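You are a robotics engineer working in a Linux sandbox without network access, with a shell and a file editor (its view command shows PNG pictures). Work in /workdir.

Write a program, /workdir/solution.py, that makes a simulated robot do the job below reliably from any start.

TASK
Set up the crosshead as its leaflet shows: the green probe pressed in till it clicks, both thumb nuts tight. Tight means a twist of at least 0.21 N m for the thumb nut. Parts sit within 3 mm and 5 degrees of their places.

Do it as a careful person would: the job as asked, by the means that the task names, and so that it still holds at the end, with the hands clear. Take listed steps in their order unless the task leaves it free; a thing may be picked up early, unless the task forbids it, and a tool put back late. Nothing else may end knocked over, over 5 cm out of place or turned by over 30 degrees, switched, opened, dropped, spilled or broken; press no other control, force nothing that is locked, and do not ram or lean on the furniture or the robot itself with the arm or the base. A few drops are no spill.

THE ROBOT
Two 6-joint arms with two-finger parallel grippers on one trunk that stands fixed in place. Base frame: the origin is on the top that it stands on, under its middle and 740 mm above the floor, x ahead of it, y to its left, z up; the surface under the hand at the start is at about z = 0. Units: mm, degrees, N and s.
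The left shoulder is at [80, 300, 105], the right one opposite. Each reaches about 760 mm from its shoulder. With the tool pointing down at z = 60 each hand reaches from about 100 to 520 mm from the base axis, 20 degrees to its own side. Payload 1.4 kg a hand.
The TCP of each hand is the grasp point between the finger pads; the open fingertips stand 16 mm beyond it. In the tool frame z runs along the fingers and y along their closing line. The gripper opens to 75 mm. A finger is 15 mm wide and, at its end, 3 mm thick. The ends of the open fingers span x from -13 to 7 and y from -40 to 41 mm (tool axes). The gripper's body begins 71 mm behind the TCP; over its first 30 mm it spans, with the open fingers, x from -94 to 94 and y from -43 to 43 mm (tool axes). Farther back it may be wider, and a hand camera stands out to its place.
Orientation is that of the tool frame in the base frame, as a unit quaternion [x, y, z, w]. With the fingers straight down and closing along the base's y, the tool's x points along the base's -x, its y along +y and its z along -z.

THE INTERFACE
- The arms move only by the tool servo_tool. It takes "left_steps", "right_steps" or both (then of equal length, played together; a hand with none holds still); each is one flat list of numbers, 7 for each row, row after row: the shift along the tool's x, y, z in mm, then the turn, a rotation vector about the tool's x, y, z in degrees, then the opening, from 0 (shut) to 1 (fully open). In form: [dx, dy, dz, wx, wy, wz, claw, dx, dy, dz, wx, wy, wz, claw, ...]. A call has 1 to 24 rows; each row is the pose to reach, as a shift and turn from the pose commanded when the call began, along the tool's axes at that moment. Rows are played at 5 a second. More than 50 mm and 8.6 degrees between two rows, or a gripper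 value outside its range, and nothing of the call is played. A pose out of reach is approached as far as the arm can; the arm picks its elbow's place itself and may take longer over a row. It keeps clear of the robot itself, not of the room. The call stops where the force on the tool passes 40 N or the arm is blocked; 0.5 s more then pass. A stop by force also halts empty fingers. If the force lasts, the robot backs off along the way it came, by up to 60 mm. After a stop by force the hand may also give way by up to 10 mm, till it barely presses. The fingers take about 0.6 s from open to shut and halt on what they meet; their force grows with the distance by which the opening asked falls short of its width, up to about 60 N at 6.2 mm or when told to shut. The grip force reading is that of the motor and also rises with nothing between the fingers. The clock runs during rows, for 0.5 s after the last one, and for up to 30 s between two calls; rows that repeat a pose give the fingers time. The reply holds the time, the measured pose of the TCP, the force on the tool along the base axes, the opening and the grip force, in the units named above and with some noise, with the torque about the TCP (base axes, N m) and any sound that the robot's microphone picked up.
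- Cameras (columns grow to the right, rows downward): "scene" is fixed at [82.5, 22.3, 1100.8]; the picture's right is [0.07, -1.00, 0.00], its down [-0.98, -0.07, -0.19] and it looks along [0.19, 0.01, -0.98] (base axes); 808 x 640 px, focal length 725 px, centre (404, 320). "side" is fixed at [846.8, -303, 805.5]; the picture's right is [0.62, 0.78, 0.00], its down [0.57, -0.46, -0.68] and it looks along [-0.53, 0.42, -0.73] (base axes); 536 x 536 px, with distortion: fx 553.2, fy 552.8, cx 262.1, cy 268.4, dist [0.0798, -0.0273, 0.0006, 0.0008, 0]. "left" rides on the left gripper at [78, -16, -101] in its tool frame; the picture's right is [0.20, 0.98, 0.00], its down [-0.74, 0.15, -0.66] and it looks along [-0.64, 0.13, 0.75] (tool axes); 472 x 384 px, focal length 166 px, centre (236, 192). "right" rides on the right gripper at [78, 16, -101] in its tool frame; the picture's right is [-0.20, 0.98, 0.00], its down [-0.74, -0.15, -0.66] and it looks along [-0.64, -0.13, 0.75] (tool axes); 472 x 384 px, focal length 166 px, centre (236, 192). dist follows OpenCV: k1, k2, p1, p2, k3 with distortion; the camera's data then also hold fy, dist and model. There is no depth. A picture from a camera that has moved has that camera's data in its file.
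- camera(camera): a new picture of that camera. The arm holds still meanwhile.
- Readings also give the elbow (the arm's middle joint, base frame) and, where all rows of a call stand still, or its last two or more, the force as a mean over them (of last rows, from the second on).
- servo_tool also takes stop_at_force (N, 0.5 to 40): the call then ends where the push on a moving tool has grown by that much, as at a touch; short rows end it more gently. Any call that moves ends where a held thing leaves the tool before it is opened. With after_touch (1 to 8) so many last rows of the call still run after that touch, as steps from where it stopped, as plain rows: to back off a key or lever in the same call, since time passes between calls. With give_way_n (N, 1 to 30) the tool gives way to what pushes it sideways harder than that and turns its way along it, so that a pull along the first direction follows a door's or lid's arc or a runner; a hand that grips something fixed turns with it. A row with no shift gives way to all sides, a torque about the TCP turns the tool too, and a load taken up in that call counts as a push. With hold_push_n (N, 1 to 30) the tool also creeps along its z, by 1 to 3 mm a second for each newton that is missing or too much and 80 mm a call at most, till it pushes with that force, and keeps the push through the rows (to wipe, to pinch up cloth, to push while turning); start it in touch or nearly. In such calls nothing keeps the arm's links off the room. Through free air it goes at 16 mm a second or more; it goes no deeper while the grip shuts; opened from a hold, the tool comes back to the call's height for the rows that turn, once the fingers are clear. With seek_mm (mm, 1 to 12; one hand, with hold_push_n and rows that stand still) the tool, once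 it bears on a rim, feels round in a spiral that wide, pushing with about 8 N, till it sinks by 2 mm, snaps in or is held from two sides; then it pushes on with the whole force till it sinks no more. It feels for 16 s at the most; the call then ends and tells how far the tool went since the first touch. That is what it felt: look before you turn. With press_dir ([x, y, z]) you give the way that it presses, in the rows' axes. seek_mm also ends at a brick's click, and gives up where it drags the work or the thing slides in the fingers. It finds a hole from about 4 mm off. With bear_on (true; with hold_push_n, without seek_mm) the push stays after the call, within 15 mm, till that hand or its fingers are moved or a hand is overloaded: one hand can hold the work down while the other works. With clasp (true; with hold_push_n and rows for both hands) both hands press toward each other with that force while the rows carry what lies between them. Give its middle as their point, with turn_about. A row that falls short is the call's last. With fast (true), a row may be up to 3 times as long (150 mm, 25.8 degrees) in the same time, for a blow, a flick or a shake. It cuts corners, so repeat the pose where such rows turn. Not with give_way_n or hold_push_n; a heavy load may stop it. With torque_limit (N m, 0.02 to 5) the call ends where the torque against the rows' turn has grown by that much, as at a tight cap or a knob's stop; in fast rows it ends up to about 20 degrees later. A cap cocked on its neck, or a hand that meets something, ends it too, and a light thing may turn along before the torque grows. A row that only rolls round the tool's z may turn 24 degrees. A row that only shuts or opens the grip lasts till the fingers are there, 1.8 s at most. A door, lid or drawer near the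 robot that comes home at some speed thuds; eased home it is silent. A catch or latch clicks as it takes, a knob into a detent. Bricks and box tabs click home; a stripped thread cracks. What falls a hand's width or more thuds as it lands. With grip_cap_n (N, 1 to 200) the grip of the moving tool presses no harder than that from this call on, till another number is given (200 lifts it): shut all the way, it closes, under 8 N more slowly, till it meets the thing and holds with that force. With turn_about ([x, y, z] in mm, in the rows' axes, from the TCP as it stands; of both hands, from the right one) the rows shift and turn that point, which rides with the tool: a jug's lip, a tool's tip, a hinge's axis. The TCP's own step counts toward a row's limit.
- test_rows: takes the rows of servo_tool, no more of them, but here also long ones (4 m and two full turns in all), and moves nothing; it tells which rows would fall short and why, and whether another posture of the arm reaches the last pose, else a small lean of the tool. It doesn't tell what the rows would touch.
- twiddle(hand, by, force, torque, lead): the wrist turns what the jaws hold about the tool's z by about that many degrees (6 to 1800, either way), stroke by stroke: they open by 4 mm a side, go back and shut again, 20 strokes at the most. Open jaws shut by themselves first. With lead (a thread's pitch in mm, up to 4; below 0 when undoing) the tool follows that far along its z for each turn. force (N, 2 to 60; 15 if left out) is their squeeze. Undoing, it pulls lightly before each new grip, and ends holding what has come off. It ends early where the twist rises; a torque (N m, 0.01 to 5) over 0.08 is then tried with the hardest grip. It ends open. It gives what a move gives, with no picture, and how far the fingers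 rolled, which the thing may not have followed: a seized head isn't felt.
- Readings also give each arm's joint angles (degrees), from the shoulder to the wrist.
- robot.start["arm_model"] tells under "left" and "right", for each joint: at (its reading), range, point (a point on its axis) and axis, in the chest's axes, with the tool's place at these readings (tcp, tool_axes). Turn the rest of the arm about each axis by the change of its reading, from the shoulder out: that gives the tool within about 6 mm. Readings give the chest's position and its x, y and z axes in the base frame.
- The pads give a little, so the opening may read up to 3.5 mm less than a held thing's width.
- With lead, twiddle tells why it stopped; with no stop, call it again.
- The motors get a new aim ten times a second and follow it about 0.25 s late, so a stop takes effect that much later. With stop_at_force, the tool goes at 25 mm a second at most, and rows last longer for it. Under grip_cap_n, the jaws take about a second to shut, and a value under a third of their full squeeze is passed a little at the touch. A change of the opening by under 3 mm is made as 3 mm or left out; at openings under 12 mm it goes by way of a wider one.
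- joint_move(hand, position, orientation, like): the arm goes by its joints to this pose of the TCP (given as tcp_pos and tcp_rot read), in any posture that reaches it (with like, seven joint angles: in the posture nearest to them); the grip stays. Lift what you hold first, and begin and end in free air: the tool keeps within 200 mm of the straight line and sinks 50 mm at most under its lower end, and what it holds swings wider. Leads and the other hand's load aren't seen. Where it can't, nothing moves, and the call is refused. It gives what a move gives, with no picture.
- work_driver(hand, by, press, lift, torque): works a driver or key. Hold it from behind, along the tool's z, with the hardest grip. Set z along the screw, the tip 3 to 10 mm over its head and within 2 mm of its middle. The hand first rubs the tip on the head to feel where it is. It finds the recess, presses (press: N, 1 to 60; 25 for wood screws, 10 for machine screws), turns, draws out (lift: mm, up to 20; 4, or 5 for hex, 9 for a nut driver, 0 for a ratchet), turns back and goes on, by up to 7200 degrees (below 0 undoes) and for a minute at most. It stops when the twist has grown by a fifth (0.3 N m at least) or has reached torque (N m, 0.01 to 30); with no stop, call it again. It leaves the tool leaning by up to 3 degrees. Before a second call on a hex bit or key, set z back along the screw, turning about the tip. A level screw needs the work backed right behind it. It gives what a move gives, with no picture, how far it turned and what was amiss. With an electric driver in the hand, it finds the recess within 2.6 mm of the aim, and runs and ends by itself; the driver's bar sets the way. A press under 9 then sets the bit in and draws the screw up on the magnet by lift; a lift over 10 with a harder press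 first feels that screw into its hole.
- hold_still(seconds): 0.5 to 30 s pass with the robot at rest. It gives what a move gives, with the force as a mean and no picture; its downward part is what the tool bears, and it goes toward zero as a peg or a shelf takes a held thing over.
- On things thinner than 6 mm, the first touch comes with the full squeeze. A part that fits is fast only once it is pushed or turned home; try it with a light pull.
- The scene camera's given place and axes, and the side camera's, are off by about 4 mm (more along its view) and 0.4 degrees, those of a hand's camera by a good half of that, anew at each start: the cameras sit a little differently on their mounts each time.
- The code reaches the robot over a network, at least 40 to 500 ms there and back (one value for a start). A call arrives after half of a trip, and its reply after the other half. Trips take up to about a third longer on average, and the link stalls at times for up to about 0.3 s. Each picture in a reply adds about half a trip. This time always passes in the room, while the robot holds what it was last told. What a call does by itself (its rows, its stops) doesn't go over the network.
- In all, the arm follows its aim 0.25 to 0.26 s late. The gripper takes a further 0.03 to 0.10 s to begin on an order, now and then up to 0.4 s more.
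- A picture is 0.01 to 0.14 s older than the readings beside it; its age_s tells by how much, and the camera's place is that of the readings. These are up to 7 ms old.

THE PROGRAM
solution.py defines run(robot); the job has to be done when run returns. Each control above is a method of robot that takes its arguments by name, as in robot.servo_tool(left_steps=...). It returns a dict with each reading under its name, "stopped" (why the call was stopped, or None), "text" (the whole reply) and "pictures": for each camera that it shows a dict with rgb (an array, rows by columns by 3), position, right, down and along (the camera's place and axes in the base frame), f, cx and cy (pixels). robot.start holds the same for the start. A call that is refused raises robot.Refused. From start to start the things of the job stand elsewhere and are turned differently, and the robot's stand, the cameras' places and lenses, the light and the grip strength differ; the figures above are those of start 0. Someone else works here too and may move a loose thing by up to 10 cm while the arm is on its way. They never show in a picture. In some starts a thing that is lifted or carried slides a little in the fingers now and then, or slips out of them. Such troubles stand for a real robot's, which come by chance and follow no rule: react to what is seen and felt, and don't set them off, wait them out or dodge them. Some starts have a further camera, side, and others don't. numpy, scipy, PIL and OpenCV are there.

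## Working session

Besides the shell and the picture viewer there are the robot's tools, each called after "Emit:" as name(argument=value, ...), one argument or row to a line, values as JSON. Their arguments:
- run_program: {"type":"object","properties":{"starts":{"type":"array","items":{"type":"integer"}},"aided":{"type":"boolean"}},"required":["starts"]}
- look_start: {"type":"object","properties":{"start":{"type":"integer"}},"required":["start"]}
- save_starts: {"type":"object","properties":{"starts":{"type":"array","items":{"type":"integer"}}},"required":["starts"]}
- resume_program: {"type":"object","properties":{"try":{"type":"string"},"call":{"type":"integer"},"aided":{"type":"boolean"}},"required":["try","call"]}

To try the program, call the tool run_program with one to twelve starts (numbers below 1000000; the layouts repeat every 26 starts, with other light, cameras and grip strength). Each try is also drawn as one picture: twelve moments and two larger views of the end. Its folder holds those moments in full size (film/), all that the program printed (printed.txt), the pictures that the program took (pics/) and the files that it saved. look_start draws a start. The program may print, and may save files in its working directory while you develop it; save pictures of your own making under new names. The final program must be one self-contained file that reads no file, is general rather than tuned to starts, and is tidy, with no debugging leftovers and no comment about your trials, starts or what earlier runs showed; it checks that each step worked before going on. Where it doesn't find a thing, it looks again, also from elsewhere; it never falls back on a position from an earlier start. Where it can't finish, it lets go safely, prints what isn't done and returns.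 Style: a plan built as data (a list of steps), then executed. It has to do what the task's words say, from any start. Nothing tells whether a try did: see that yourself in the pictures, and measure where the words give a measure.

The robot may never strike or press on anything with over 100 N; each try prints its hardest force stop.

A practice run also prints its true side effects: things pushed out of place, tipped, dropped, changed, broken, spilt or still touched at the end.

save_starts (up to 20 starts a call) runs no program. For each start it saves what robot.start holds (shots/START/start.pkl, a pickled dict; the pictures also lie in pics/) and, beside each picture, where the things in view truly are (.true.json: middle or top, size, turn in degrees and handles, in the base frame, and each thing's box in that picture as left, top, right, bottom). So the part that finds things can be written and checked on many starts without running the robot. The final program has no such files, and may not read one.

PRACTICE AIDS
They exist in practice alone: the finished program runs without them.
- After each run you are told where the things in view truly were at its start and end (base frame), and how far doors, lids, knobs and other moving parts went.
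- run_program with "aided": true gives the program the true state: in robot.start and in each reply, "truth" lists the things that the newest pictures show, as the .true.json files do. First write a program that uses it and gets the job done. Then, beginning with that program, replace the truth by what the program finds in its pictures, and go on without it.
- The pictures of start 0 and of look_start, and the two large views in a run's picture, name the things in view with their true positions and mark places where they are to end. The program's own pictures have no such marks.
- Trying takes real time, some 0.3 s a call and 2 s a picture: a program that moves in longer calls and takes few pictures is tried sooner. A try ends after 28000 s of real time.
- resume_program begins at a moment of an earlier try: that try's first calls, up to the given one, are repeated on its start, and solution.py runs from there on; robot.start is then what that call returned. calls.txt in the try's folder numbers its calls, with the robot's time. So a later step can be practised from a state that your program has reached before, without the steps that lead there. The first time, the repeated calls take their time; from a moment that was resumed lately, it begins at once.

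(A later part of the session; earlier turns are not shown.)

View /workdir/tmp/a.png

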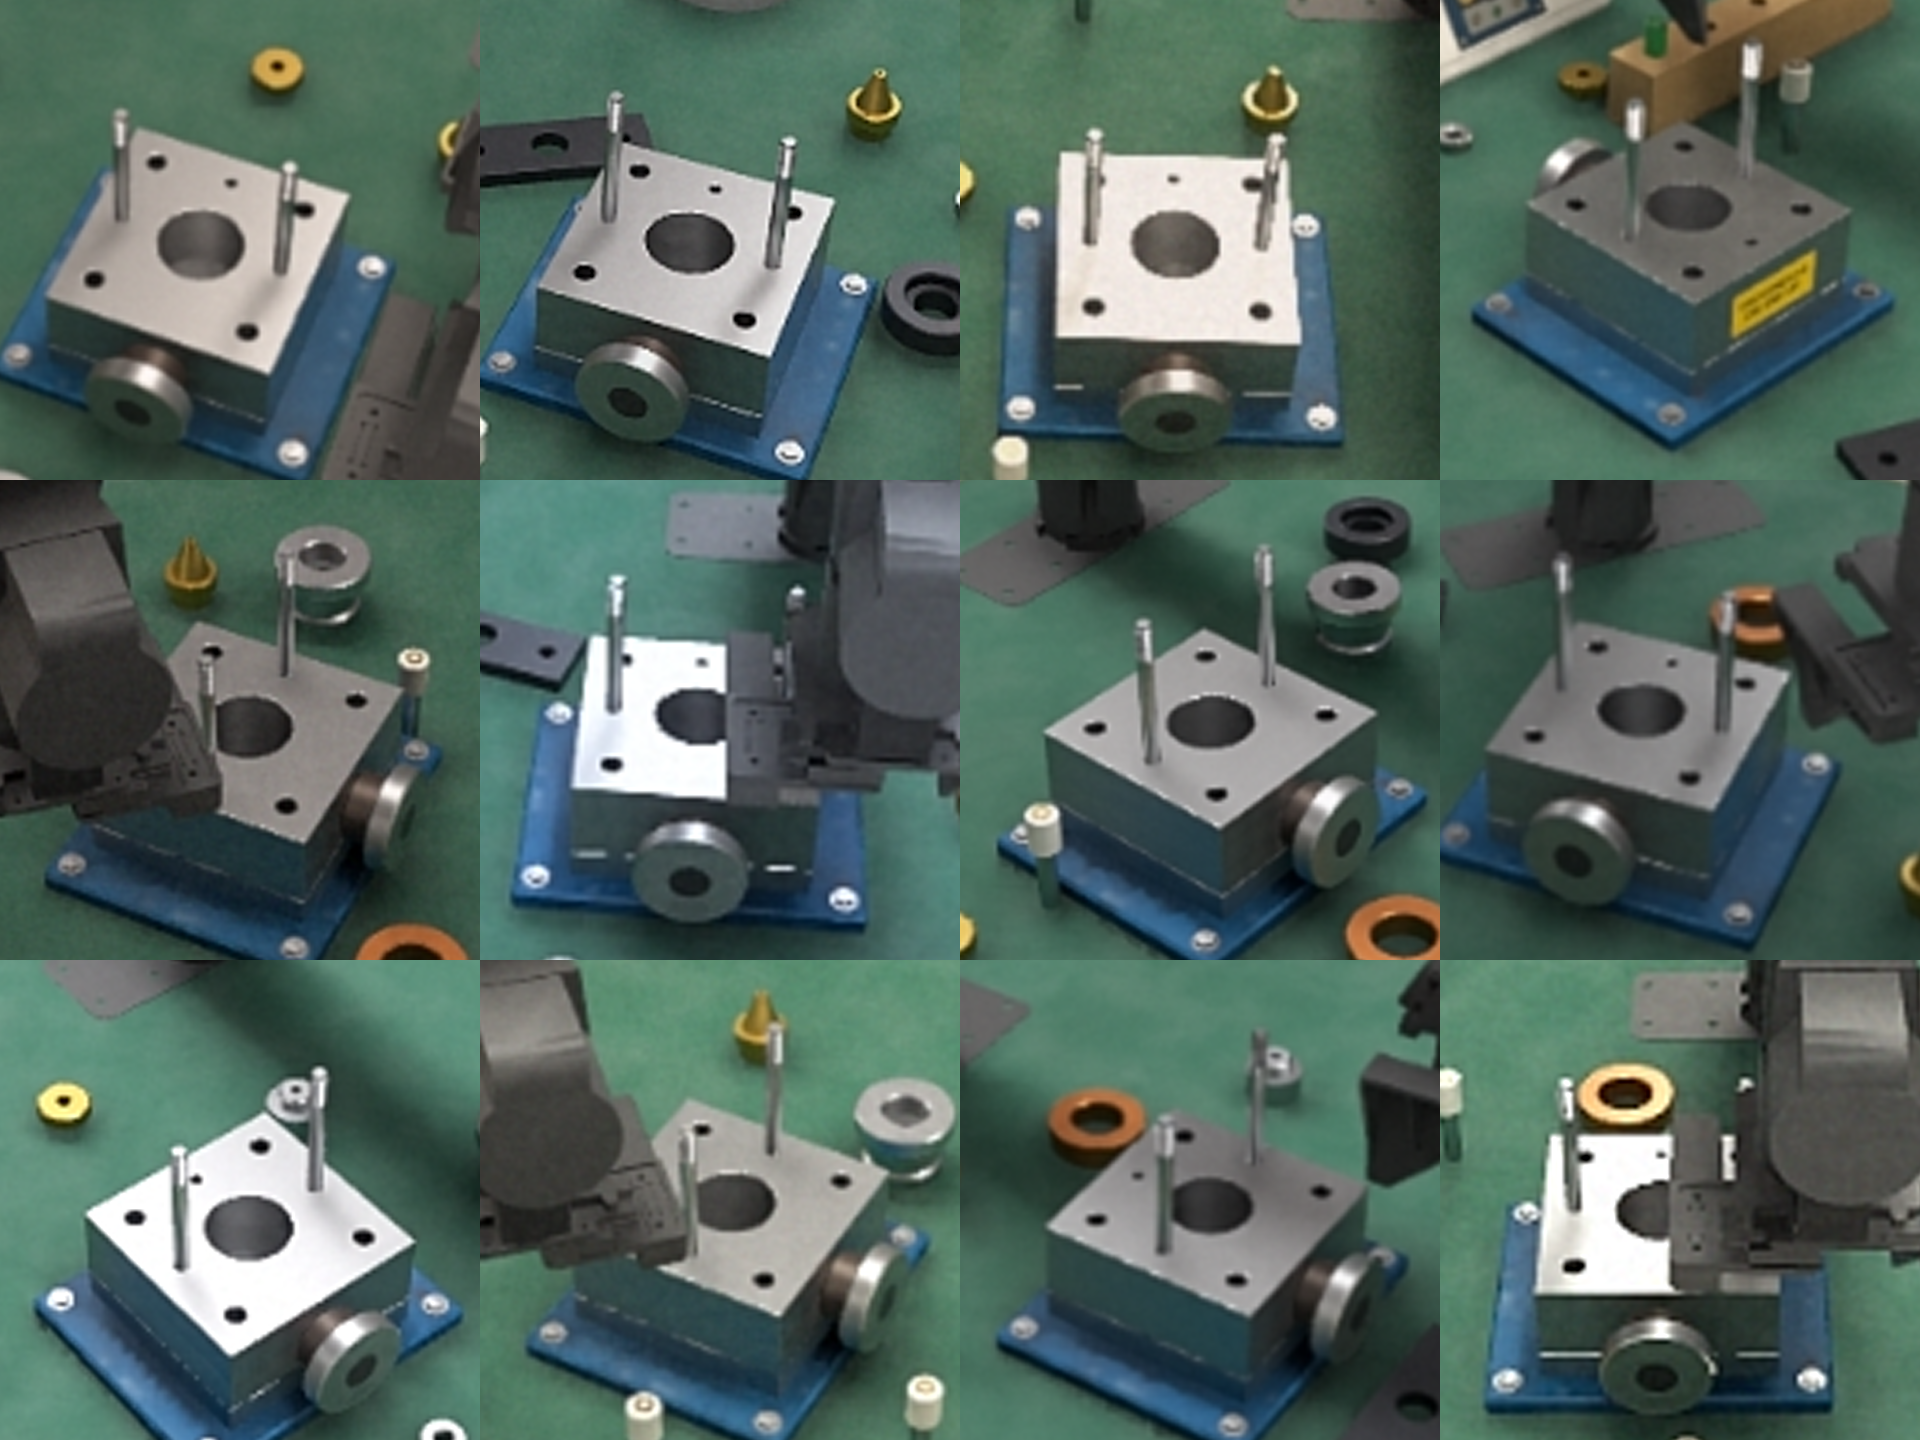

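```bash
mkdir -p /workdir/dev; cd /workdir; cat > dev/x0.py <<'E'
"""exploration helpers"""
import numpy as np, pickle, cv2, json, os
from scipy.spatial.transform import Rotation as Rot
def Rx(a): return Rot.from_rotvec([np.radians(a),0,0]).as_matrix()
def Ry(a): return Rot.from_rotvec([0,np.radians(a),0]).as_matrix()
def Rz(a): return Rot.from_rotvec([0,0,np.radians(a)]).as_matrix()
def pose(R,p):
    T=np.eye(4); T[:3,:3]=R; T[:3,3]=p; return T
inv=np.linalg.inv
SG={'left':-1,'right':1}
BASE={'left':np.array([60,300,105.]),'right':np.array([60,-300,105.])}
L1,FA,FB,L3,TX,TZ=264.,245.,60.,74.,44.05,166.3
LO=np.array([-148,-88,2,-88,2,-118.]);HI=np.array([173,118,175,88,178,118.])
def fk(h,q):
    s=SG[h]; A=Rz(s*q[0]); B=A@Ry(q[1]); C=B@Ry(q[2]); D=C@Ry(q[3]); E=D@Rx(s*(q[4]-90))@Rz(s*q[5])
    return pose(E,BASE[h]+A@[20,0,0]+B@[0,0,L1]+C@[-FB,0,FA]+D@[0,0,L3]+E@[TX,0,TZ])
def ik(h,T):
    s=SG[h]; R=T[:3,:3]; W=T[:3,3]-R@[TX,0,TZ]-BASE[h]
    a=np.degrees(np.arctan2(W[1],W[0])); M=Rz(-a)@R
    z=M[:,2]; yaw=np.degrees(np.arcsin(-z[1])); pit=np.degrees(np.arctan2(z[0],z[2]))
    if pit<-45: pit+=360
    N=(Ry(pit)@Rx(yaw)).T@M; roll=np.degrees(np.arctan2(N[1,0],N[0,0]))
    r=np.hypot(W[0],W[1])-20-L3*np.sin(np.radians(pit)); v=W[2]-L3*np.cos(np.radians(pit))
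    L2=np.hypot(FA,FB); c=(r*r+v*v-L1*L1-L2*L2)/(2*L1*L2)
    if abs(c)>1: return None
    e=np.degrees(np.arccos(c)); q2=np.degrees(np.arctan2(r,v)-np.arctan2(L2*np.sin(np.radians(e)),L1+L2*c))
    q3=e+np.degrees(np.arctan2(FB,FA))
    return np.array([s*a,q2,q3,pit-q2-q3,90+s*yaw,s*roll])
def ok(h,T,m=2):
    q=ik(h,T); return q is not None and (q>LO+m).all() and (q<HI-m).all()
def tool(h,p,tilt=0,roll=0,head=None):
    p=np.array(p,float)
    if head is None: head=np.degrees(np.arctan2(*(p-BASE[h])[[1,0]]))
    return pose(Rz(head)@Ry(180-tilt)@Rz(roll),p)
def rd(r,h): return pose(Rot.from_quat(r[h+'_tcp_rot']).as_matrix(),r[h+'_tcp_pos'])
def qs(r,h): return np.array(r[h+'_joint angles'])[[0,1,3,4,5,6]]
def delta(A,B):
    D=inv(A)@B; return np.r_[D[:3,3],np.degrees(Rot.from_matrix(D[:3,:3]).as_rotvec())]
def apply(A,d): return A@pose(Rot.from_rotvec(np.radians(d[3:6])).as_matrix(),d[:3])
class Bot:
    def __init__(s,robot):
        s.r=robot; s.last=robot.start; s.cmd={h:rd(s.last,h) for h in SG}; s.grip={h:s.last[h+'_width']/75 for h in SG}; s.log=[]; s.n=0
    def call(s,name,**k):
        r=getattr(s.r,name)(**k); s.n+=1
        if 'clock' in r: s.last=r
        s.log.append(dict(n=s.n,name=name,args=k,reply={a:b for a,b in r.items() if a!='text'},last={a:b for a,b in s.last.items() if a not in('text','pictures','truth')},cmd={h:s.cmd[h].copy() for h in SG}))
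        if r.get('stopped'): print('STOP',s.n,r['stopped'])
        return r
    def jm(s,h,T):
        s.cmd[h]=T.copy()
        return s.call('joint_move',hand=h,position=[float(x) for x in T[:3,3]],orientation=[float(x) for x in Rot.from_matrix(T[:3,:3]).as_quat()])
    def rows(s,h,Ts,grip=None,**k):
        if grip is not None: s.grip[h]=grip
        r=None
        for i in range(0,len(Ts),24):
            c=s.cmd[h]; st=[float(x) for T in Ts[i:i+24] for x in np.r_[delta(c,T),min(1,s.grip[h])]]
            s.cmd[h]=Ts[i:i+24][-1].copy()
            r=s.call('servo_tool',**{h+'_steps':st},**k)
            if r['stopped']: break
        return r
    def line(s,h,T,step=25,hold=0,**k):
        d=delta(s.cmd[h],T); n=int(max(1,np.ceil(max(np.linalg.norm(d[:3])/step,np.linalg.norm(d[3:])/7))))
        return s.rows(h,[apply(s.cmd[h],d*(i+1)/n) for i in range(n)]+[T]*hold,**k)
    def joints(s,h,T,hold=1,**k):
        a,b=ik(h,s.cmd[h]),ik(h,T); n=int(np.ceil(max(1,np.abs(b-a).sum()/6,np.linalg.norm(T[:3,3]-s.cmd[h][:3,3])/25)))
        return s.rows(h,[fk(h,a+(b-a)*(i+1)/n) for i in range(n)]+[T]*hold,**k)
    def pic(s,c): return s.call('camera',camera=c)['pictures'][c]
    def save(s): pickle.dump(s.log,open('log.pkl','wb'))
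    def show(s,h,tag=''):
        r=s.last; np.set_printoptions(precision=2,suppress=True,linewidth=200)
        q=ik(h,s.cmd[h])
        print(tag,s.n,'pos',np.array(r[h+'_tcp_pos']),'dp',np.array(r[h+'_tcp_pos'])-s.cmd[h][:3,3],'dq',None if q is None else qs(r,h)-q,'F',r[h+'_contact_force'],'w',r[h+'_width'])
E
python3 - <<'E'
import sys; sys.path.insert(0,'/workdir/dev')
from x0 import *
np.set_printoptions(precision=2,suppress=True,linewidth=200)
for s in (0,5,21):
    d=pickle.load(open(f'/workdir/shots/{s}/start.pkl','rb'))
    for h in SG:
        print(delta(fk(h,qs(d,h)),rd(d,h)), ik(h,rd(d,h))-qs(d,h))
print('radial range for tilt(rows) and z(cols)')
for roll in (0,90):
  for tilt in (0,5,10,15,20,30,40,50,60,70):
    o=[]
    for z in (10,45,100,140,160,180,200,240,300):
        rr=[r for r in range(0,800,5) if ok('left',tool('left',[60+r,300,z],tilt,roll,0))]
        o.append(f"{z}:{min(rr)}-{max(rr)}" if rr else f'{z}:-')
    print(roll,tilt,*o)
E
cat > solution.py <<'E'
import sys; sys.path.insert(0,'/workdir/dev')
from x0 import *
def run(robot):
    b=Bot(robot); h='left'
    b.jm(h,tool(h,[380,290,200],20)); b.show(h)
    b.jm('right',tool('right',[250,-450,200],20)); b.show('right')
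    B=np.array([310,135,0.])
    u=(B-BASE[h])*[1,1,0]; u/=np.linalg.norm(u); v=np.array([-u[1],u[0],0])
    for (a,c,z,tilt,roll) in [(0,0,220,20,0),(30,0,200,15,0),(60,0,190,15,0),(0,0,185,10,0),(-30,0,185,8,0),(20,0,190,12,40),(20,0,190,12,80),(20,0,190,12,110),(20,0,190,12,-40),(20,0,190,12,-80),(20,0,190,12,-110),(-60,0,220,20,0),(-90,0,180,20,0),(-110,0,150,20,0),(-110,60,150,20,0),(-110,-60,150,20,0),(-40,0,280,30,0),(0,60,240,25,0),(0,-60,240,25,0),(0,0,220,20,0)]:
        T=tool(h,B+a*u+c*v+[0,0,z],tilt,roll)
        if not ok(h,T): print('skip',a,c,z,tilt,roll); continue
        b.joints(h,T,hold=3); b.show(h,str((a,c,z,tilt,roll))); b.pic(h)
    b.pic('scene')
    b.save()
E
```

```text
[-0.01 -0.07  0.02 -0.05  0.01  0.  ] [ 0.03  0.02 -0.02  0.01  0.05  0.03]
[-0.36 -0.02 -0.35 -0.06 -0.05  0.02] [-0.03  0.04 -0.15  0.05 -0.06 -0.01]
[-0.05  0.45 -0.14  0.05  0.04  0.04] [-0.08  0.06 -0.11  0.09 -0.05 -0.13]
[-0.19 -0.03  0.05  0.06 -0.07 -0.07] [ 0.04 -0.02  0.02 -0.07  0.06 -0.03]
[-0.27  0.14 -0.08  0.05  0.03 -0.11] [-0.06  0.1  -0.15  0.08 -0.05  0.06]
[ 0.37 -0.37 -0.63  0.18 -0.01 -0.07] [-0.04 -0.14  0.05 -0.08  0.08 -0.11]
radial range for tilt(rows) and z(cols)
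0 0 10:0-465 45:0-445 100:45-405 140:100-345 160:150-300 180:- 200:- 240:- 300:-
0 5 10:0-490 45:10-475 100:45-435 140:90-395 160:120-360 180:170-310 200:- 240:- 300:-
0 10 10:0-510 45:15-500 100:45-470 140:80-430 160:105-410 180:135-375 200:185-325 240:- 300:-
0 15 10:10-530 45:20-520 100:45-495 140:70-465 160:90-445 180:115-420 200:145-390 240:- 300:-
0 20 10:20-555 45:25-540 100:45-515 140:65-495 160:80-480 180:100-460 200:125-435 240:200-360 300:-
0 30 10:65-600 45:50-585 100:50-565 140:55-540 160:65-530 180:75-515 200:90-500 240:130-460 300:290-305
0 40 10:110-640 45:95-630 100:75-610 140:75-590 160:75-580 180:75-565 200:75-555 240:90-520 300:155-455
0 50 10:155-680 45:140-675 100:105-655 140:100-640 160:100-630 180:100-615 200:100-605 240:100-575 300:100-520
0 60 10:280-715 45:185-710 100:160-695 140:125-680 160:125-675 180:125-665 200:125-655 240:125-630 300:125-580
0 70 10:325-745 45:300-740 100:200-730 140:180-720 160:165-715 180:145-705 200:145-695 240:145-675 300:145-635
90 0 10:0-505 45:0-490 100:80-445 140:140-390 160:190-340 180:- 200:- 240:- 300:-
90 5 10:0-530 45:0-520 100:75-480 140:120-440 160:155-410 180:200-365 200:- 240:- 300:-
90 10 10:0-555 45:25-540 100:75-515 140:110-480 160:135-460 180:160-430 200:205-390 240:- 300:-
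90 15 10:0-575 45:40-565 100:75-540 140:100-515 160:120-500 180:140-475 200:170-450 240:280-335 300:-
90 20 10:0-595 45:50-585 100:80-565 140:100-545 160:115-530 180:130-515 200:145-495 240:205-435 300:-
90 30 10:0-640 45:0-630 100:95-610 140:110-590 160:115-580 180:120-565 200:130-555 240:155-520 300:235-435
90 40 10:0-680 45:0-670 100:115-655 140:120-635 160:125-630 180:130-615 200:135-605 240:145-575 300:175-520
90 50 10:0-715 45:0-705 100:130-695 140:135-680 160:140-670 180:140-660 200:145-650 240:150-625 300:160-580
90 60 10:0-740 45:0-735 100:140-725 140:150-715 160:150-710 180:150-700 200:155-695 240:155-670 300:165-630
90 70 10:0-760 45:0-755 100:150-750 140:155-745 160:160-740 180:160-735 200:160-725 240:165-710 300:170-675
```

Emit:
run_program(
  starts=[0],
)

```text
start 0: the program ran to its end; ended at 61 s after 44 calls; force stops 0; side effects: none; picture: runs/005_start0/film.png
truly, at the start (base frame, mm): flow sleeve middle [339.0, 306.0, 20.0], turned -126.0 degrees; brass guider middle [468.0, 252.0, 22.0], turned -176.0 degrees; melt ring middle [242.0, 438.0, 8.0], turned 2.0 degrees; die carrier middle [524.0, 328.0, 11.0], turned 9.0 degrees; nosed die middle [230.0, 236.0, 13.0], turned -85.0 degrees; clamp plate middle [245.0, -90.0, 5.0], turned -106.0 degrees; thrust collar middle [448.0, 147.0, 5.0], turned 154.0 degrees; thrust collar middle [282.0, -207.0, 5.0], turned 37.0 degrees; cartridge heater middle [552.0, 87.0, 29.0], turned -161.0 degrees; cartridge heater middle [210.0, 9.0, 29.0], turned -168.0 degrees; cartridge heater middle [421.0, 26.0, 29.0], turned 98.0 degrees; cartridge heater middle [430.0, -316.0, 29.0], turned 170.0 degrees; thumb nut middle [325.0, -144.0, 7.0], turned 171.0 degrees; thumb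 nut middle [146.0, 137.0, 7.0], turned -137.0 degrees; heat probe middle [470.0, -5.0, 45.0], turned -90.0 degrees; die polish tin middle [680.0, -405.0, 18.0], turned -42.0 degrees
truly, at the end (base frame, mm): flow sleeve middle [339.0, 306.0, 20.0], turned -126.0 degrees; brass guider middle [468.0, 252.0, 22.0], turned -176.0 degrees; melt ring middle [242.0, 438.0, 8.0], turned 2.0 degrees; die carrier middle [524.0, 328.0, 11.0], turned 9.0 degrees; nosed die middle [230.0, 236.0, 13.0], turned -85.0 degrees; clamp plate middle [245.0, -90.0, 5.0], turned -106.0 degrees; thrust collar middle [448.0, 147.0, 5.0], turned 154.0 degrees; thrust collar middle [282.0, -207.0, 5.0], turned 37.0 degrees; cartridge heater middle [552.0, 87.0, 29.0], turned -161.0 degrees; cartridge heater middle [210.0, 9.0, 29.0], turned -168.0 degrees; cartridge heater middle [421.0, 26.0, 29.0], turned 98.0 degrees; cartridge heater middle [430.0, -316.0, 29.0], turned 170.0 degrees; thumb nut middle [325.0, -144.0, 7.0], turned 171.0 degrees; thumb nut middle [146.0, 137.0, 7.0], turned -137.0 degrees; heat probe middle [470.0, -5.0, 45.0], turned -90.0 degrees; crosshead leaflet middle [679.0, 125.0, 133.0], turned -90.0 degrees
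0.2, -1.0] w 75.0
(60, 0, 190, 15, 0) 7 pos [357.5 103.4 190.7] dp [-2.58  1.45  0.7 ] dq [-0.02 -0.36  0.22  0.43 -0.1  -0.  ] F [-1.5, 0.8, -1.0] w 75.0
(0, 0, 185, 10, 0) 9 pos [312.  133.6 183.9] dp [ 2.  -1.4 -1.1] dq [-0.02  0.36 -0.18 -0.28 -0.1   0.  ] F [0.9, -0.6, 0.7] w 75.0
(-30, 0, 185, 8, 0) 11 pos [287.  150.3 184.3] dp [ 2.04 -1.23 -0.7 ] dq [-0.02  0.48 -0.36 -0.12 -0.1  -0.  ] F [0.8, -0.6, 0.5] w 75.0
(20, 0, 190, 12, 40) 13 pos [324.7 125.3 189.8] dp [-1.99  1.32 -0.2 ] dq [-0.01 -0.33  0.38  0.1   0.04  0.32] F [-0.9, 1.0, -0.9] w 75.0
(20, 0, 190, 12, 80) 15 pos [326.7 124.2 189.1] dp [ 0.01  0.22 -0.9 ] dq [-0.16  0.15  0.    0.02 -0.15  0.14] F [0.5, -0.6, 0.1] w 75.0
(20, 0, 190, 12, 110) 17 pos [327.9 123.1 189.9] dp [ 1.21 -0.88 -0.1 ] dq [-0.03  0.43 -0.44  0.18 -0.    0.28] F [1.2, -0.1, 0.9] w 75.0
(20, 0, 190, 12, -40) 20 pos [325.7 124.2 189.9] dp [-0.99  0.22 -0.1 ] dq [ 0.16 -0.13  0.18 -0.    0.06 -0.32] F [0.3, 0.5, -1.1] w 75.0
(20, 0, 190, 12, -80) 22 pos [326.7 123.5 188.9] dp [ 0.01 -0.48 -1.1 ] dq [ 0.11  0.45 -0.3   0.32  0.05 -0.14] F [0.5, -0.1, 0.3] w 75.0
(20, 0, 190, 12, -110) 24 pos [326.8 123.4 189.2] dp [ 0.11 -0.58 -0.8 ] dq [ 0.18  0.33 -0.14  0.08  0.2  -0.18] F [1.1, 0.0, 0.3] w 75.0
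(-60, 0, 220, 20, 0) 26 pos [261.  167.2 218.7] dp [ 1.08 -0.85 -1.3 ] dq [ 0.08  0.28  0.08 -0.16  0.1   0.2 ] F [0.2, 0.0, -0.3] w 75.0
(-90, 0, 180, 20, 0) 28 pos [234.6 184.  180.7] dp [-0.29 -0.58  0.7 ] dq [ 0.28  0.32 -0.48  0.46  0.2   0.2 ] F [0.9, -0.5, 0.9] w 75.0
(-110, 0, 150, 20, 0) 30 pos [218.  195.4 149.8] dp [-0.19 -0.19 -0.2 ] dq [ 0.28  0.17 -0.11  0.14  0.2   0.2 ] F [0.1, -1.1, 0.9] w 75.0
(-110, 60, 150, 20, 0) 32 pos [249.2 246.5 148.7] dp [-2.04  0.83 -1.3 ] dq [-0.06 -0.27  0.29  0.18  0.   -0.2 ] F [0.3, 0.3, -0.4] w 75.0
(-110, -60, 150, 20, 0) 34 pos [185.9 145.5 150.3] dp [ 0.76 -0.02  0.3 ] dq [-0.29  0.03 -0.11 -0.12 -0.1   0.1 ] F [0.8, -0.1, 0.7] w 75.0
(-40, 0, 280, 30, 0) 36 pos [276.3 156.4 279.1] dp [-0.32 -0.63 -0.9 ] dq [ 0.28 -0.23  0.43 -0.3   0.1  -0.1 ] F [-0.7, -0.1, -1.7] w 75.0
(0, 60, 240, 25, 0) 38 pos [340.3 184.2 240.1] dp [-2.75 -0.88  0.1 ] dq [ 0.4  -0.35  0.2   0.15  0.2   0.1 ] F [0.2, 0.2, 0.5] w 75.0
(0, -60, 240, 25, 0) 40 pos [277.6  85.  239.9] dp [ 0.65  0.08 -0.1 ] dq [-0.05  0.05  0.   -0.15  0.1   0.1 ] F [0.1, -0.2, 0.5] w 75.0
(0, 0, 220, 20, 0) 42 pos [310.6 134.  221.9] dp [ 0.6 -1.   1.9] dq [ 0.08 -0.23 -0.16 -0.31  0.    0.  ] F [0.2, 0.1, -0.2] w 75.0
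```

```bash
cd /workdir; cat > dev/sheet.py <<'E'
import sys,cv2,numpy as np,glob,os
def sheet(ims,cols,out='/workdir/tmp/a.png',labels=None):
    h=max(i.shape[0] for i in ims); w=max(i.shape[1] for i in ims)
    rows=(len(ims)+cols-1)//cols; G=np.zeros((rows*h,cols*w,3),np.uint8)
    for k,i in enumerate(ims):
        i=np.ascontiguousarray(i).copy()
        if labels: cv2.putText(i,str(labels[k]),(3,14),0,0.5,(0,0,0),3); cv2.putText(i,str(labels[k]),(3,14),0,0.5,(0,255,255),1)
        G[k//cols*h:k//cols*h+i.shape[0],k%cols*w:k%cols*w+i.shape[1]]=i
    cv2.imwrite(out,G)
if __name__=='__main__':
    cols=int(sys.argv[1]); sc=float(sys.argv[2]); fs=sys.argv[3:]
    sheet([cv2.resize(cv2.imread(f),None,fx=sc,fy=sc,interpolation=cv2.INTER_CUBIC if sc>1 else cv2.INTER_AREA) for f in fs],cols,labels=[os.path.basename(f)[:-4] for f in fs])
E
ls runs/005_start0/pics/*left.png | xargs -n1 basename | tr '\n' ' '; python3 dev/sheet.py 4 1 $(ls runs/005_start0/pics/*left.png | sed -n '2p;4p;5p;7p;8p;10p;12p;13p;14p;15p;17p;19p')
```

```text
000_left.png 004_left.png 007_left.png 009_left.png 011_left.png 014_left.png 016_left.png 019_left.png 021_left.png 025_left.png 028_left.png 030_left.png 033_left.png 035_left.png 037_left.png 040_left.png 042_left.png 045_left.png 047_left.png 049_left.png 052_left.png 
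```

View /workdir/tmp/a.png

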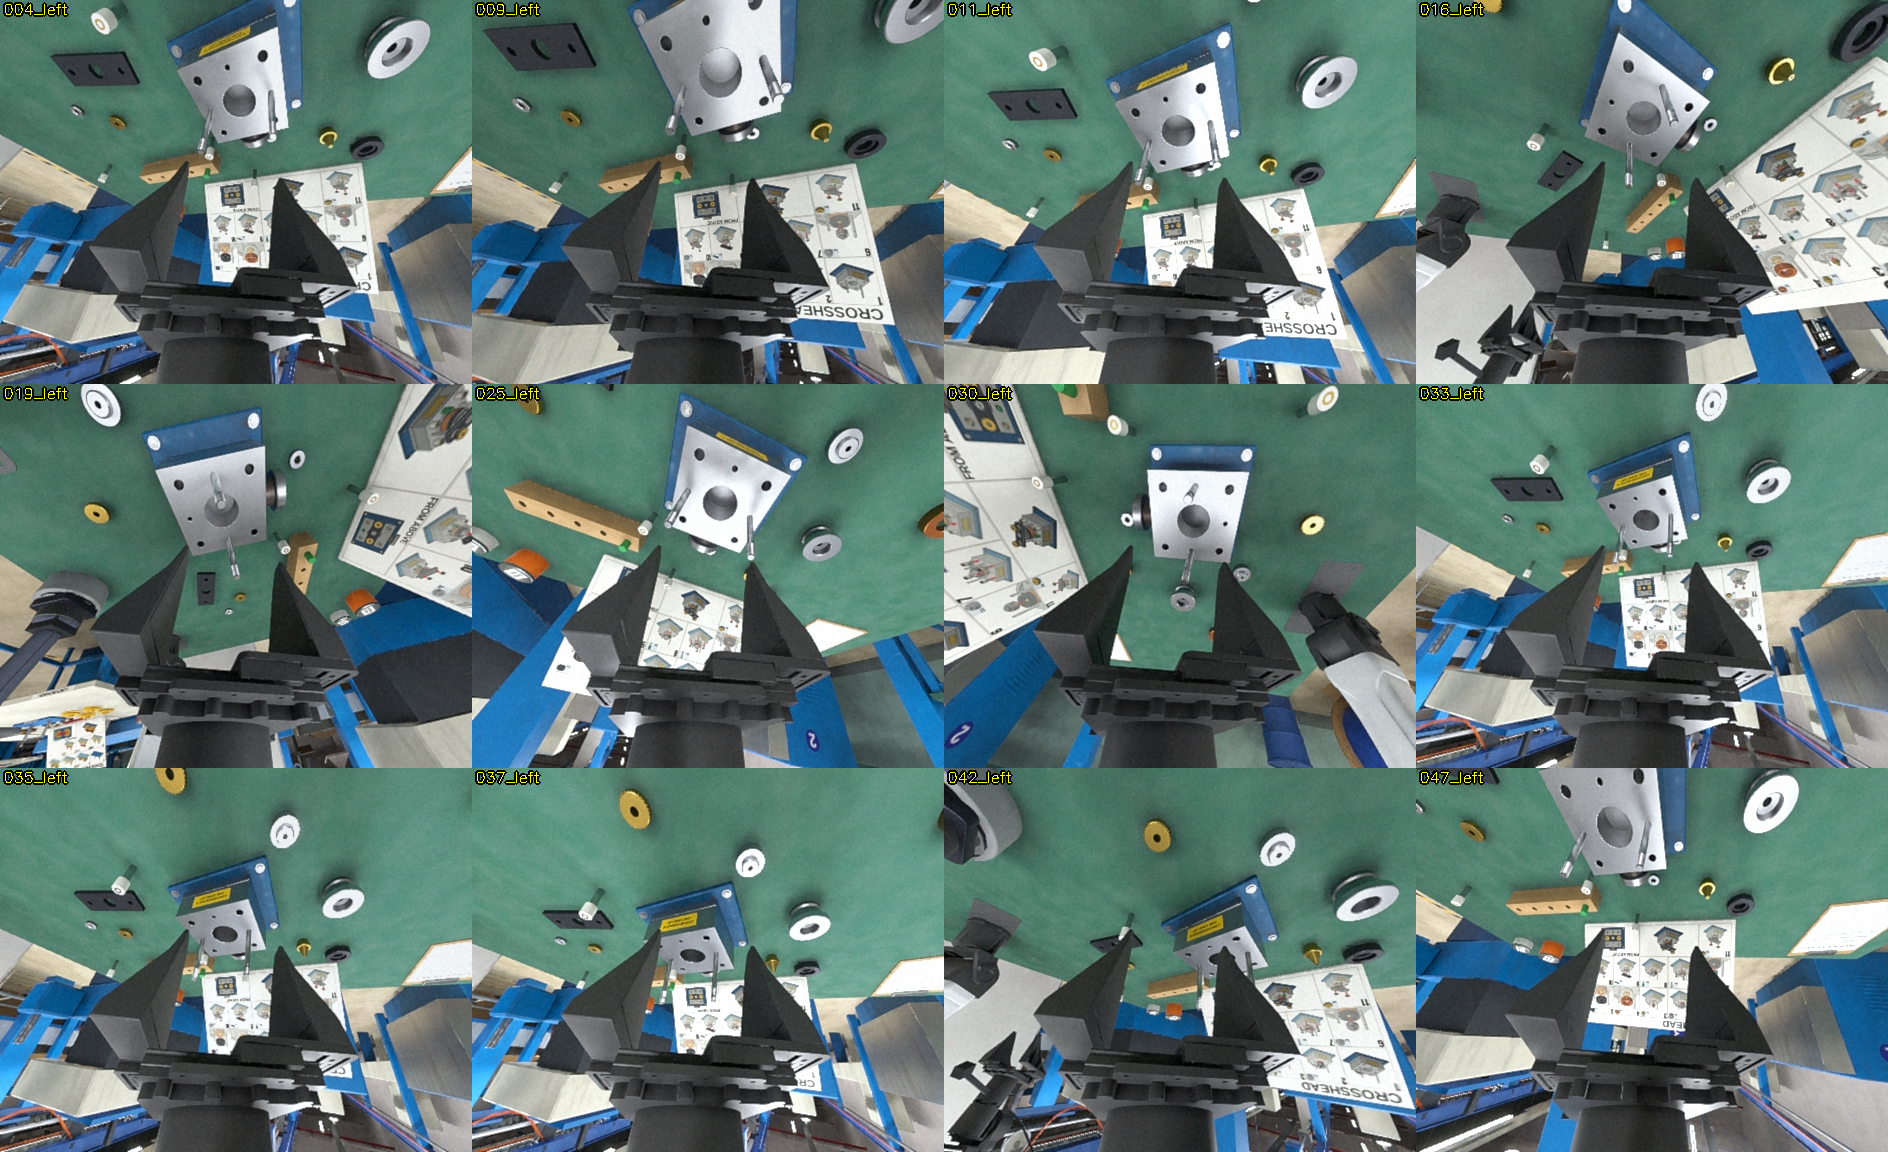

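```bash
cd /workdir; cat > dev/x1.py <<'E'
from x0 import *
import glob
from sheet import sheet
np.set_printoptions(precision=2,suppress=True,linewidth=200)
def camT(P):
    R=np.array([P['right'],P['down'],P['along']],float).T; u,_,v=np.linalg.svd(R); return pose(u@v,P['position'])
def proj(P,X,T=None):
    T=camT(P) if T is None else T
    v=(np.asarray(X,float)-T[:3,3])@T[:3,:3]; x,y=v[...,0]/v[...,2],v[...,1]/v[...,2]
    if P.get('dist') is not None:
        k1,k2,p1,p2,k3=P['dist']; r=x*x+y*y; g=1+r*(k1+r*(k2+r*k3))
        x,y=x*g+2*p1*x*y+p2*(r+2*x*x),y*g+p1*(r+2*y*y)+2*p2*x*y
    return np.stack([P['cx']-.5+P['f']*x,P['cy']-.5+P.get('fy',P['f'])*y],-1)
def sample(img,uv,interp=cv2.INTER_CUBIC):
    uv=uv.astype(np.float32); return cv2.remap(img,uv[...,0],uv[...,1],interp)
def truth(s):
    T={}
    for f in glob.glob(f'/workdir/shots/{s}/pics/*.true.json'):
        for t in json.load(open(f))['things']: T[(t['name'],tuple(t['centre']))]=t
    return list(T.values())
def start(s): return pickle.load(open(f'/workdir/shots/{s}/start.pkl','rb'))
def blockT(s):
    pr=[t for t in truth(s) if t['name']=='heat probe'][0]; R=Rz(pr['yaw']+90)
    return pose(R,np.r_[pr['centre'][:2],0]+R@[-160,140,0])
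def loadlog(run):
    out=[]
    for e in pickle.load(open(f'{run}/log.pkl','rb')):
        for c,P in e['reply'].get('pictures',{}).items(): out.append(dict(P,name=c,last=e['last'],n=e['n'],cmd=e['cmd'],truth=e['reply'].get('truth')))
    return out
E
cd dev; python3 - <<'E'
from x1 import *
ims=[]
for s,c in ((13,'scene'),(11,'scene'),(22,'scene'),(15,'side'),(3,'side'),(18,'side')):
    P=start(s)['pictures'][c]; B=blockT(s)
    g=(np.arange(600)-299.5)/3; X=np.stack([-g[:,None]+0*g,-g[None]+0*g[:,None],60+0*g[:,None]+0*g],-1)@B[:3,:3].T+B[:3,3]
    im=sample(P['rgb'][:,:,::-1].copy(),proj(P,X))
    for k in range(0,600,30): im[k,::3]=(0,0,255); im[::3,k]=(0,0,255)
    im[300,:]=(0,255,255); im[:,300]=(0,255,255)
    ims.append(im)
sheet(ims,3)
E
```

```text
(no output)
```

View /workdir/tmp/a.png

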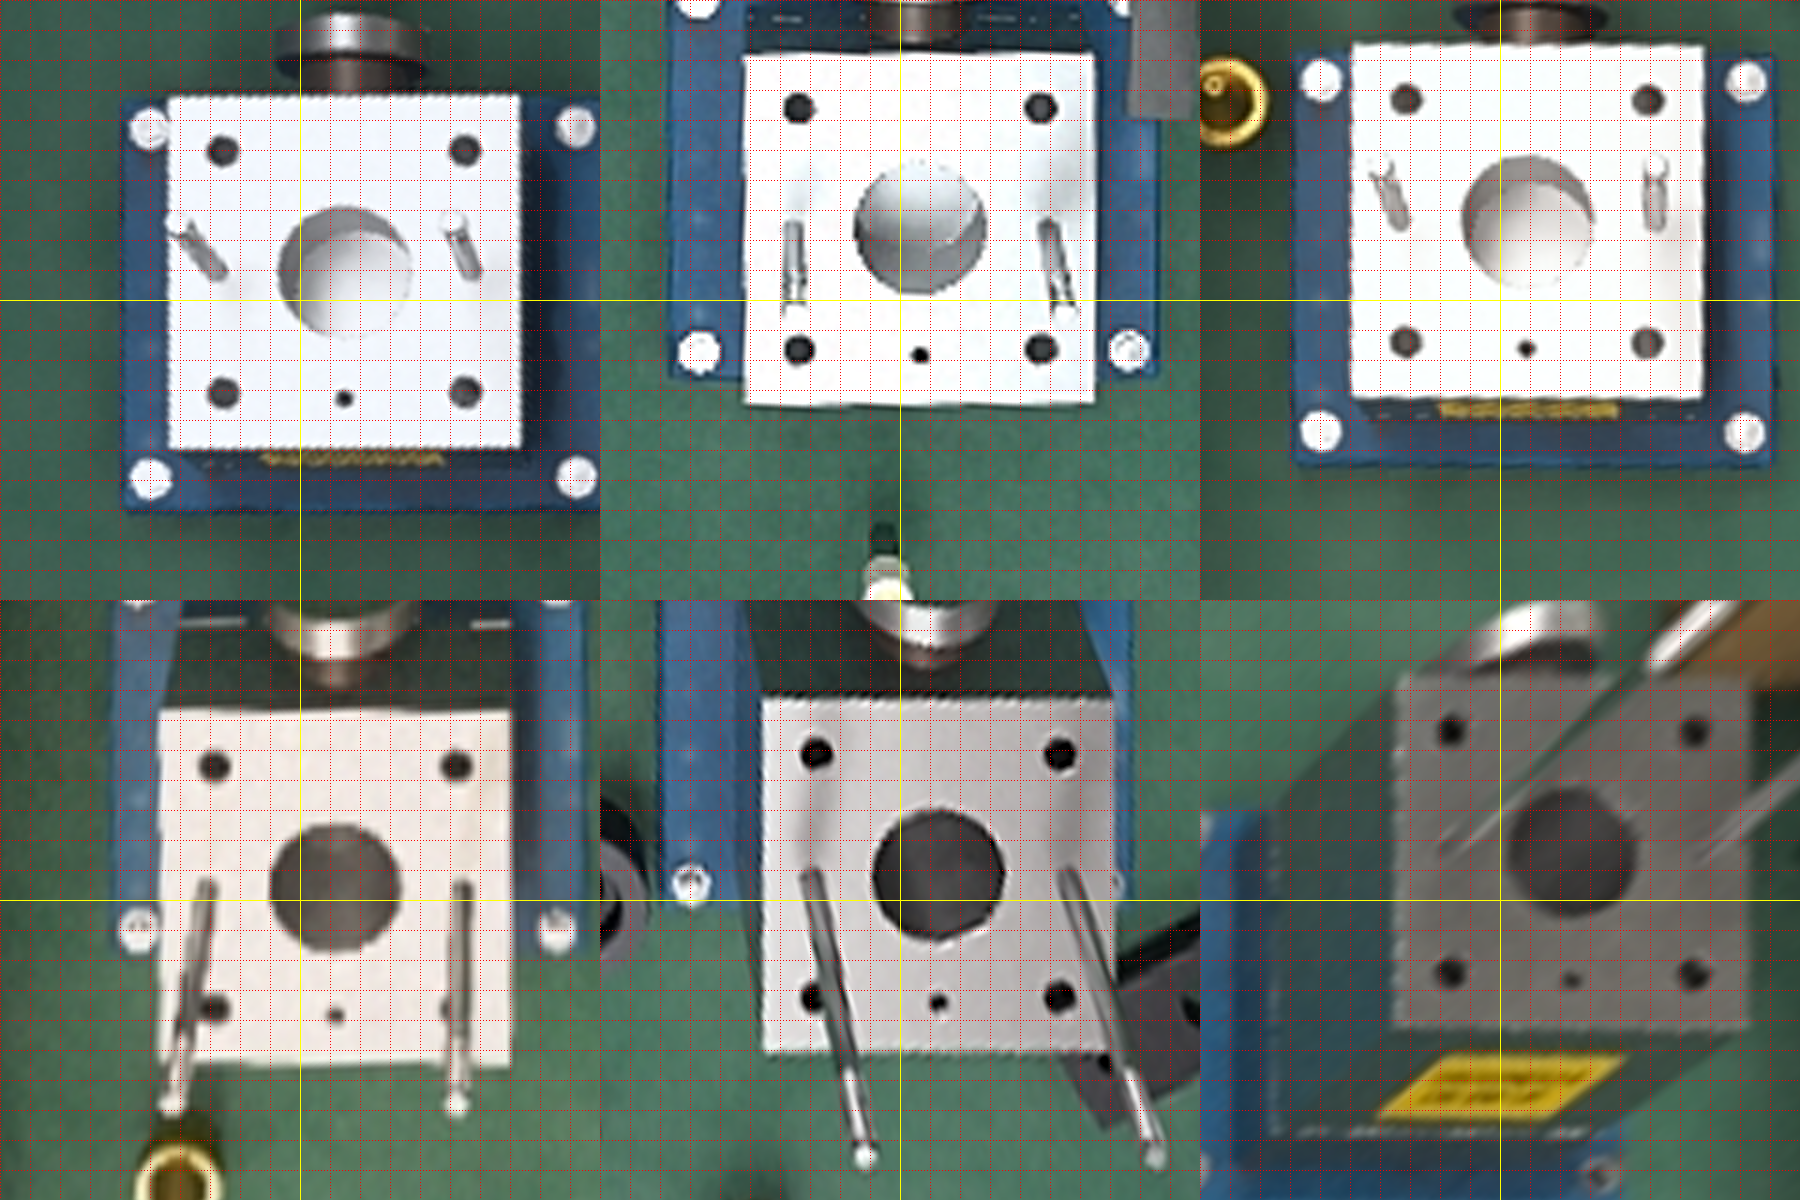

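```bash
cd /workdir/dev; cat > x2.py <<'E'
from x1 import *
from scipy.optimize import least_squares
G0=dict(half=58.,hole=40.,rh=5.2,rb=21.7,px=-42.,rp=2.7,H=68.,bx=70.,by=82.,bz=10.,stud=42.,sr=3.5,sz=150.)
def circ(c,r,n):
    a=np.arange(n)*2*np.pi/n; d=np.stack([np.cos(a),np.sin(a),0*a],1); return np.array(c)+r*d,d
def rect(a,b,z,n):
    t=np.linspace(-.93,.93,n); X=[];N=[]
    for s in(1,-1):
        X+=[np.stack([s*a+0*t,b*t,z+0*t],1),np.stack([a*t,s*b+0*t,z+0*t],1)]; N+=[np.tile([s,0,0],(n,1)),np.tile([0,s,0],(n,1))]
    return np.vstack(X),np.vstack(N)
def model(g):
    H=g['H']; L=[(*rect(g['half'],g['half'],H,24),-1),(*circ([0,0,H],g['rb'],40),1),(*circ([g['px'],0,H],g['rp'],8),1)]
    L+=[(*circ([a*g['hole'],b*g['hole'],H],g['rh'],16),1) for a in(1,-1) for b in(1,-1)]
    L+=[(*rect(g['bx'],g['by'],g['bz'],16),0)]
    return np.vstack([l[0] for l in L]),np.vstack([l[1] for l in L]),np.concatenate([np.full(len(l[0]),l[2]) for l in L])
def visible(g,X,c):
    d=c-X; d/=np.linalg.norm(d,axis=1)[:,None]; Y=X[:,None]+d[:,None]*np.arange(2,160,1.5)[None,:,None]
    ins=(np.abs(Y[...,:2]).max(-1)<g['half']+1)&(Y[...,2]<g['H'])&(X[:,2:3]<g['H']-1)
    ins|=(np.hypot(Y[...,0],np.abs(Y[...,1])-g['stud'])<g['sr']+2)&(Y[...,2]<g['sz']+3)
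    ins|=(np.hypot(Y[...,1],Y[...,2]-40)<30)&(Y[...,0]>58)&(Y[...,0]<92)
    return ~ins.any(1)
def normals(P,T,X,N):
    t=np.cross([0,0,1],N); uv=proj(P,X,T); tt=proj(P,X+.1*t,T)-uv; n=np.stack([tt[:,1],-tt[:,0]],1); n/=np.linalg.norm(n,axis=1)[:,None]
    n*=np.sign(((proj(P,X+.1*N,T)-uv)*n).sum(1))[:,None]; return uv,n
def prep(P):
    f=P['rgb'].astype(np.float32); P['Y']=cv2.GaussianBlur(f.mean(2),(0,0),.6); P['Bl']=cv2.GaussianBlur(f[...,2]-f[...,1],(0,0),.7)*2
def edges(P,uv,n,pol,R):
    s=np.arange(-R-1,R+1.01,.5); pts=uv[:,None]+n[:,None]*s[None,:,None]
    a=np.where((pol==0)[:,None],-sample(P['Bl'],pts),sample(P['Y'],pts)*pol[:,None]); g=a[:,2:]-a[:,:-2]; s=s[1:-1]
    w=g*np.exp(-.5*(s/R)**2); k=w[:,1:-1].argmax(1)+1; i=np.arange(len(k))
    pk=(g[i,k]>=g[i,k-1])&(g[i,k]>=g[i,k+1])&(g[i,k]>8)
    off=s[k]+.5*np.clip((g[i,k-1]-g[i,k+1])/(2*(g[i,k-1]-2*g[i,k]+g[i,k+1])-1e-9),-1,1)
    h,wd=P['Y'].shape; pk&=(uv[:,0]>3)&(uv[:,1]>3)&(uv[:,0]<wd-4)&(uv[:,1]<h-4)
    return off,pk
def coarse(P,T,g,R=36):
    X,N,pol=model(g); v=visible(g,X,T[:3,3])&(pol!=0); best=(-1e9,T)
    Y=cv2.GaussianBlur(P['Y'],(0,0),1.5); gx=cv2.Sobel(Y,5,1,0)/8; gy=cv2.Sobel(Y,5,0,1)/8
    for a in np.arange(-8,8.1,.7):
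      for b in np.arange(-8,8.1,.7):
        for c in(-4,-2,0,2,4):
          T2=apply(T,np.array([0,0,0,a,b,c])); uv,n=normals(P,T2,X[v],N[v])
          sc=np.tanh((sample(gx,uv[None],1)[0]*n[:,0]+sample(gy,uv[None],1)[0]*n[:,1])*pol[v]/10).sum()
          if sc>best[0]: best=(sc,T2)
    return best[1]
def fit(P,T,g,Rs=(6,4,3,2,2)):
    X,N,pol=model(g)
    for R in Rs:
        v=visible(g,X,T[:3,3]); uv,n=normals(P,T,X,N); off,pk=edges(P,uv,n,pol,R); m=v&pk; tg=uv+n*off[:,None]
        r=least_squares(lambda d:((proj(P,X[m],apply(T,d))-tg[m])*n[m]).sum(1),np.zeros(6),loss='cauchy',f_scale=R/6); T=apply(T,r.x)
    return T,m,tg,n,r.fun
if __name__=='__main__':
    B=pose(np.eye(3),[328,123,0]); g=dict(G0); L=[P for P in loadlog('../runs/005_start0') if P['name']=='left']
    for P in L:
        prep(P); P['T']=coarse(P,inv(B)@camT(P),g)
    keys=['hole','rh','rb','px','rp','bx','by','bz']
    for it in range(4):
        for P in L: P['T'],P['m'],P['tg'],P['nn'],P['res']=fit(P,P['T'],g,(8,6,4,3,2) if it<2 else (2,2))
        def f(x):
            gg=dict(g,**dict(zip(keys,x))); X=model(gg)[0]
            return np.concatenate([((proj(P,X[P['m']],apply(P['T'],x[8+6*i:14+6*i]))-P['tg'][P['m']])*P['nn'][P['m']]).sum(1) for i,P in enumerate(L)])
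        r=least_squares(f,np.r_[[g[k] for k in keys],np.zeros(6*len(L))],loss='cauchy',f_scale=.3,max_nfev=8); g.update(zip(keys,r.x)); print({k:round(float(g[k]),2) for k in keys})
        for i,P in enumerate(L): P['T']=apply(P['T'],r.x[8+6*i:14+6*i])
    for P in L:
        D=B@P['T']@inv(camT(P))@rd(P['last'],'left'); Tr=rd(P['last'],'left')
        print(P['n'],P['m'].sum(),round(np.median(np.abs(P['res'])),2),'q',qs(P['last'],'left'),'dp',D[:3,3]-Tr[:3,3],'dr',np.degrees(Rot.from_matrix(D[:3,:3]@Tr[:3,:3].T).as_rotvec()))
    pickle.dump((g,L),open('../tmp/fit0.pkl','wb'))
E
time python3 x2.py
```

```text
{'hole': 39.94, 'rh': 4.91, 'rb': 21.69, 'px': -41.95, 'rp': 2.54, 'bx': 72.46, 'by': 84.89, 'bz': 8.42}
{'hole': 39.94, 'rh': 4.91, 'rb': 21.69, 'px': -41.94, 'rp': 2.57, 'bx': 72.9, 'by': 85.23, 'bz': 7.98}
{'hole': 39.96, 'rh': 4.92, 'rb': 21.7, 'px': -41.95, 'rp': 2.56, 'bx': 73.04, 'by': 85.32, 'bz': 7.89}
{'hole': 39.95, 'rh': 4.91, 'rb': 21.69, 'px': -41.93, 'rp': 2.56, 'bx': 73.05, 'by': 85.32, 'bz': 7.87}
4 200 0.11 q [33.3  0.9 81.9 77.1 89.8  0. ] dp [-0.52  2.99 -5.69] dr [-0.02  1.75  2.29]
6 202 0.12 q [33.3 10.9 74.4 79.5 89.9  0. ] dp [ 0.39  2.53 -4.97] dr [0.31 1.93 2.34]
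8 169 0.12 q [33.4 17.2 68.7 79.4 89.9  0. ] dp [-1.32  3.42 -5.38] dr [0.17 1.19 2.51]
10 203 0.1 q [33.4  8.4 81.1 80.4 89.9  0. ] dp [-0.37  2.71 -4.75] dr [0.25 1.63 2.3 ]
12 202 0.12 q [33.4  3.7 86.3 82.  89.9  0. ] dp [-0.58  2.49 -4.46] dr [0.26 1.34 2.28]
14 215 0.14 q [ 38.5   8.5  80.1  79.6  91.1 -34.7] dp [ 1.23  4.52 -4.96] dr [0.4  1.95 2.35]
16 211 0.13 q [ 41.7   3.4  87.2  77.7  91.6 -71.6] dp [ 1.72  5.35 -5.74] dr [0.4  1.58 2.46]
18 221 0.14 q [  42.1   -1.4   93.    76.7   91.8 -101.2] dp [ 1.39  4.12 -6.13] dr [0.58 1.08 2.43]
21 223 0.1 q [28.5  8.7 79.9 79.5 89.  34.7] dp [-0.26  1.28 -4.55] dr [-0.06  1.83  2.19]
23 210 0.12 q [25.1  3.7 86.9 78.  88.3 71.6] dp [ 1.08  0.   -4.62] dr [-0.08  1.91  2.27]
25 218 0.13 q [ 24.9  -1.5  93.3  76.6  88.4 101.3] dp [ 1.13  0.13 -4.9 ] dr [0.   1.28 2.36]
27 215 0.14 q [ 33.5 -11.5  92.9  78.8  90.1   0.2] dp [-1.02  2.43 -6.36] dr [-0.08  1.37  2.29]
29 196 0.15 q [ 33.7 -20.5 108.2  72.6  90.2   0.2] dp [-0.8   2.6  -5.18] dr [-0.18  1.59  2.06]
31 180 0.13 q [ 33.7 -26.5 118.9  67.8  90.2   0.2] dp [-0.52  2.38 -5.81] dr [-0.17  1.46  2.09]
33 183 0.14 q [ 15.8 -24.9 118.2  66.9  90.   -0.2] dp [-0.98 -0.38 -5.48] dr [-0.69  1.18  2.1 ]
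35 169 0.13 q [ 50.7 -24.6 117.8  66.6  89.9   0.1] dp [ 1.12  5.17 -6.2 ] dr [0.56 1.49 2.3 ]
37 200 0.13 q [ 33.7 -10.8  79.5  81.2  90.1  -0.1] dp [-1.91  1.88 -6.9 ] dr [-0.33  1.79  1.8 ]
39 167 0.11 q [22.5 -1.3 79.7 76.6 90.2  0.1] dp [-2.37  0.1  -5.99] dr [-0.63  1.45  1.98]
41 210 0.11 q [44.7 -0.9 79.5 76.3 90.1  0.1] dp [ 0.2   3.91 -7.34] dr [0.43 1.72 2.22]
43 202 0.09 q [33.5  0.6 81.4 77.3 90.   0. ] dp [-0.77  2.05 -5.67] dr [-0.07  1.8   1.98]
real	0m16.314s
user	0m20.237s
sys	0m0.295s
```

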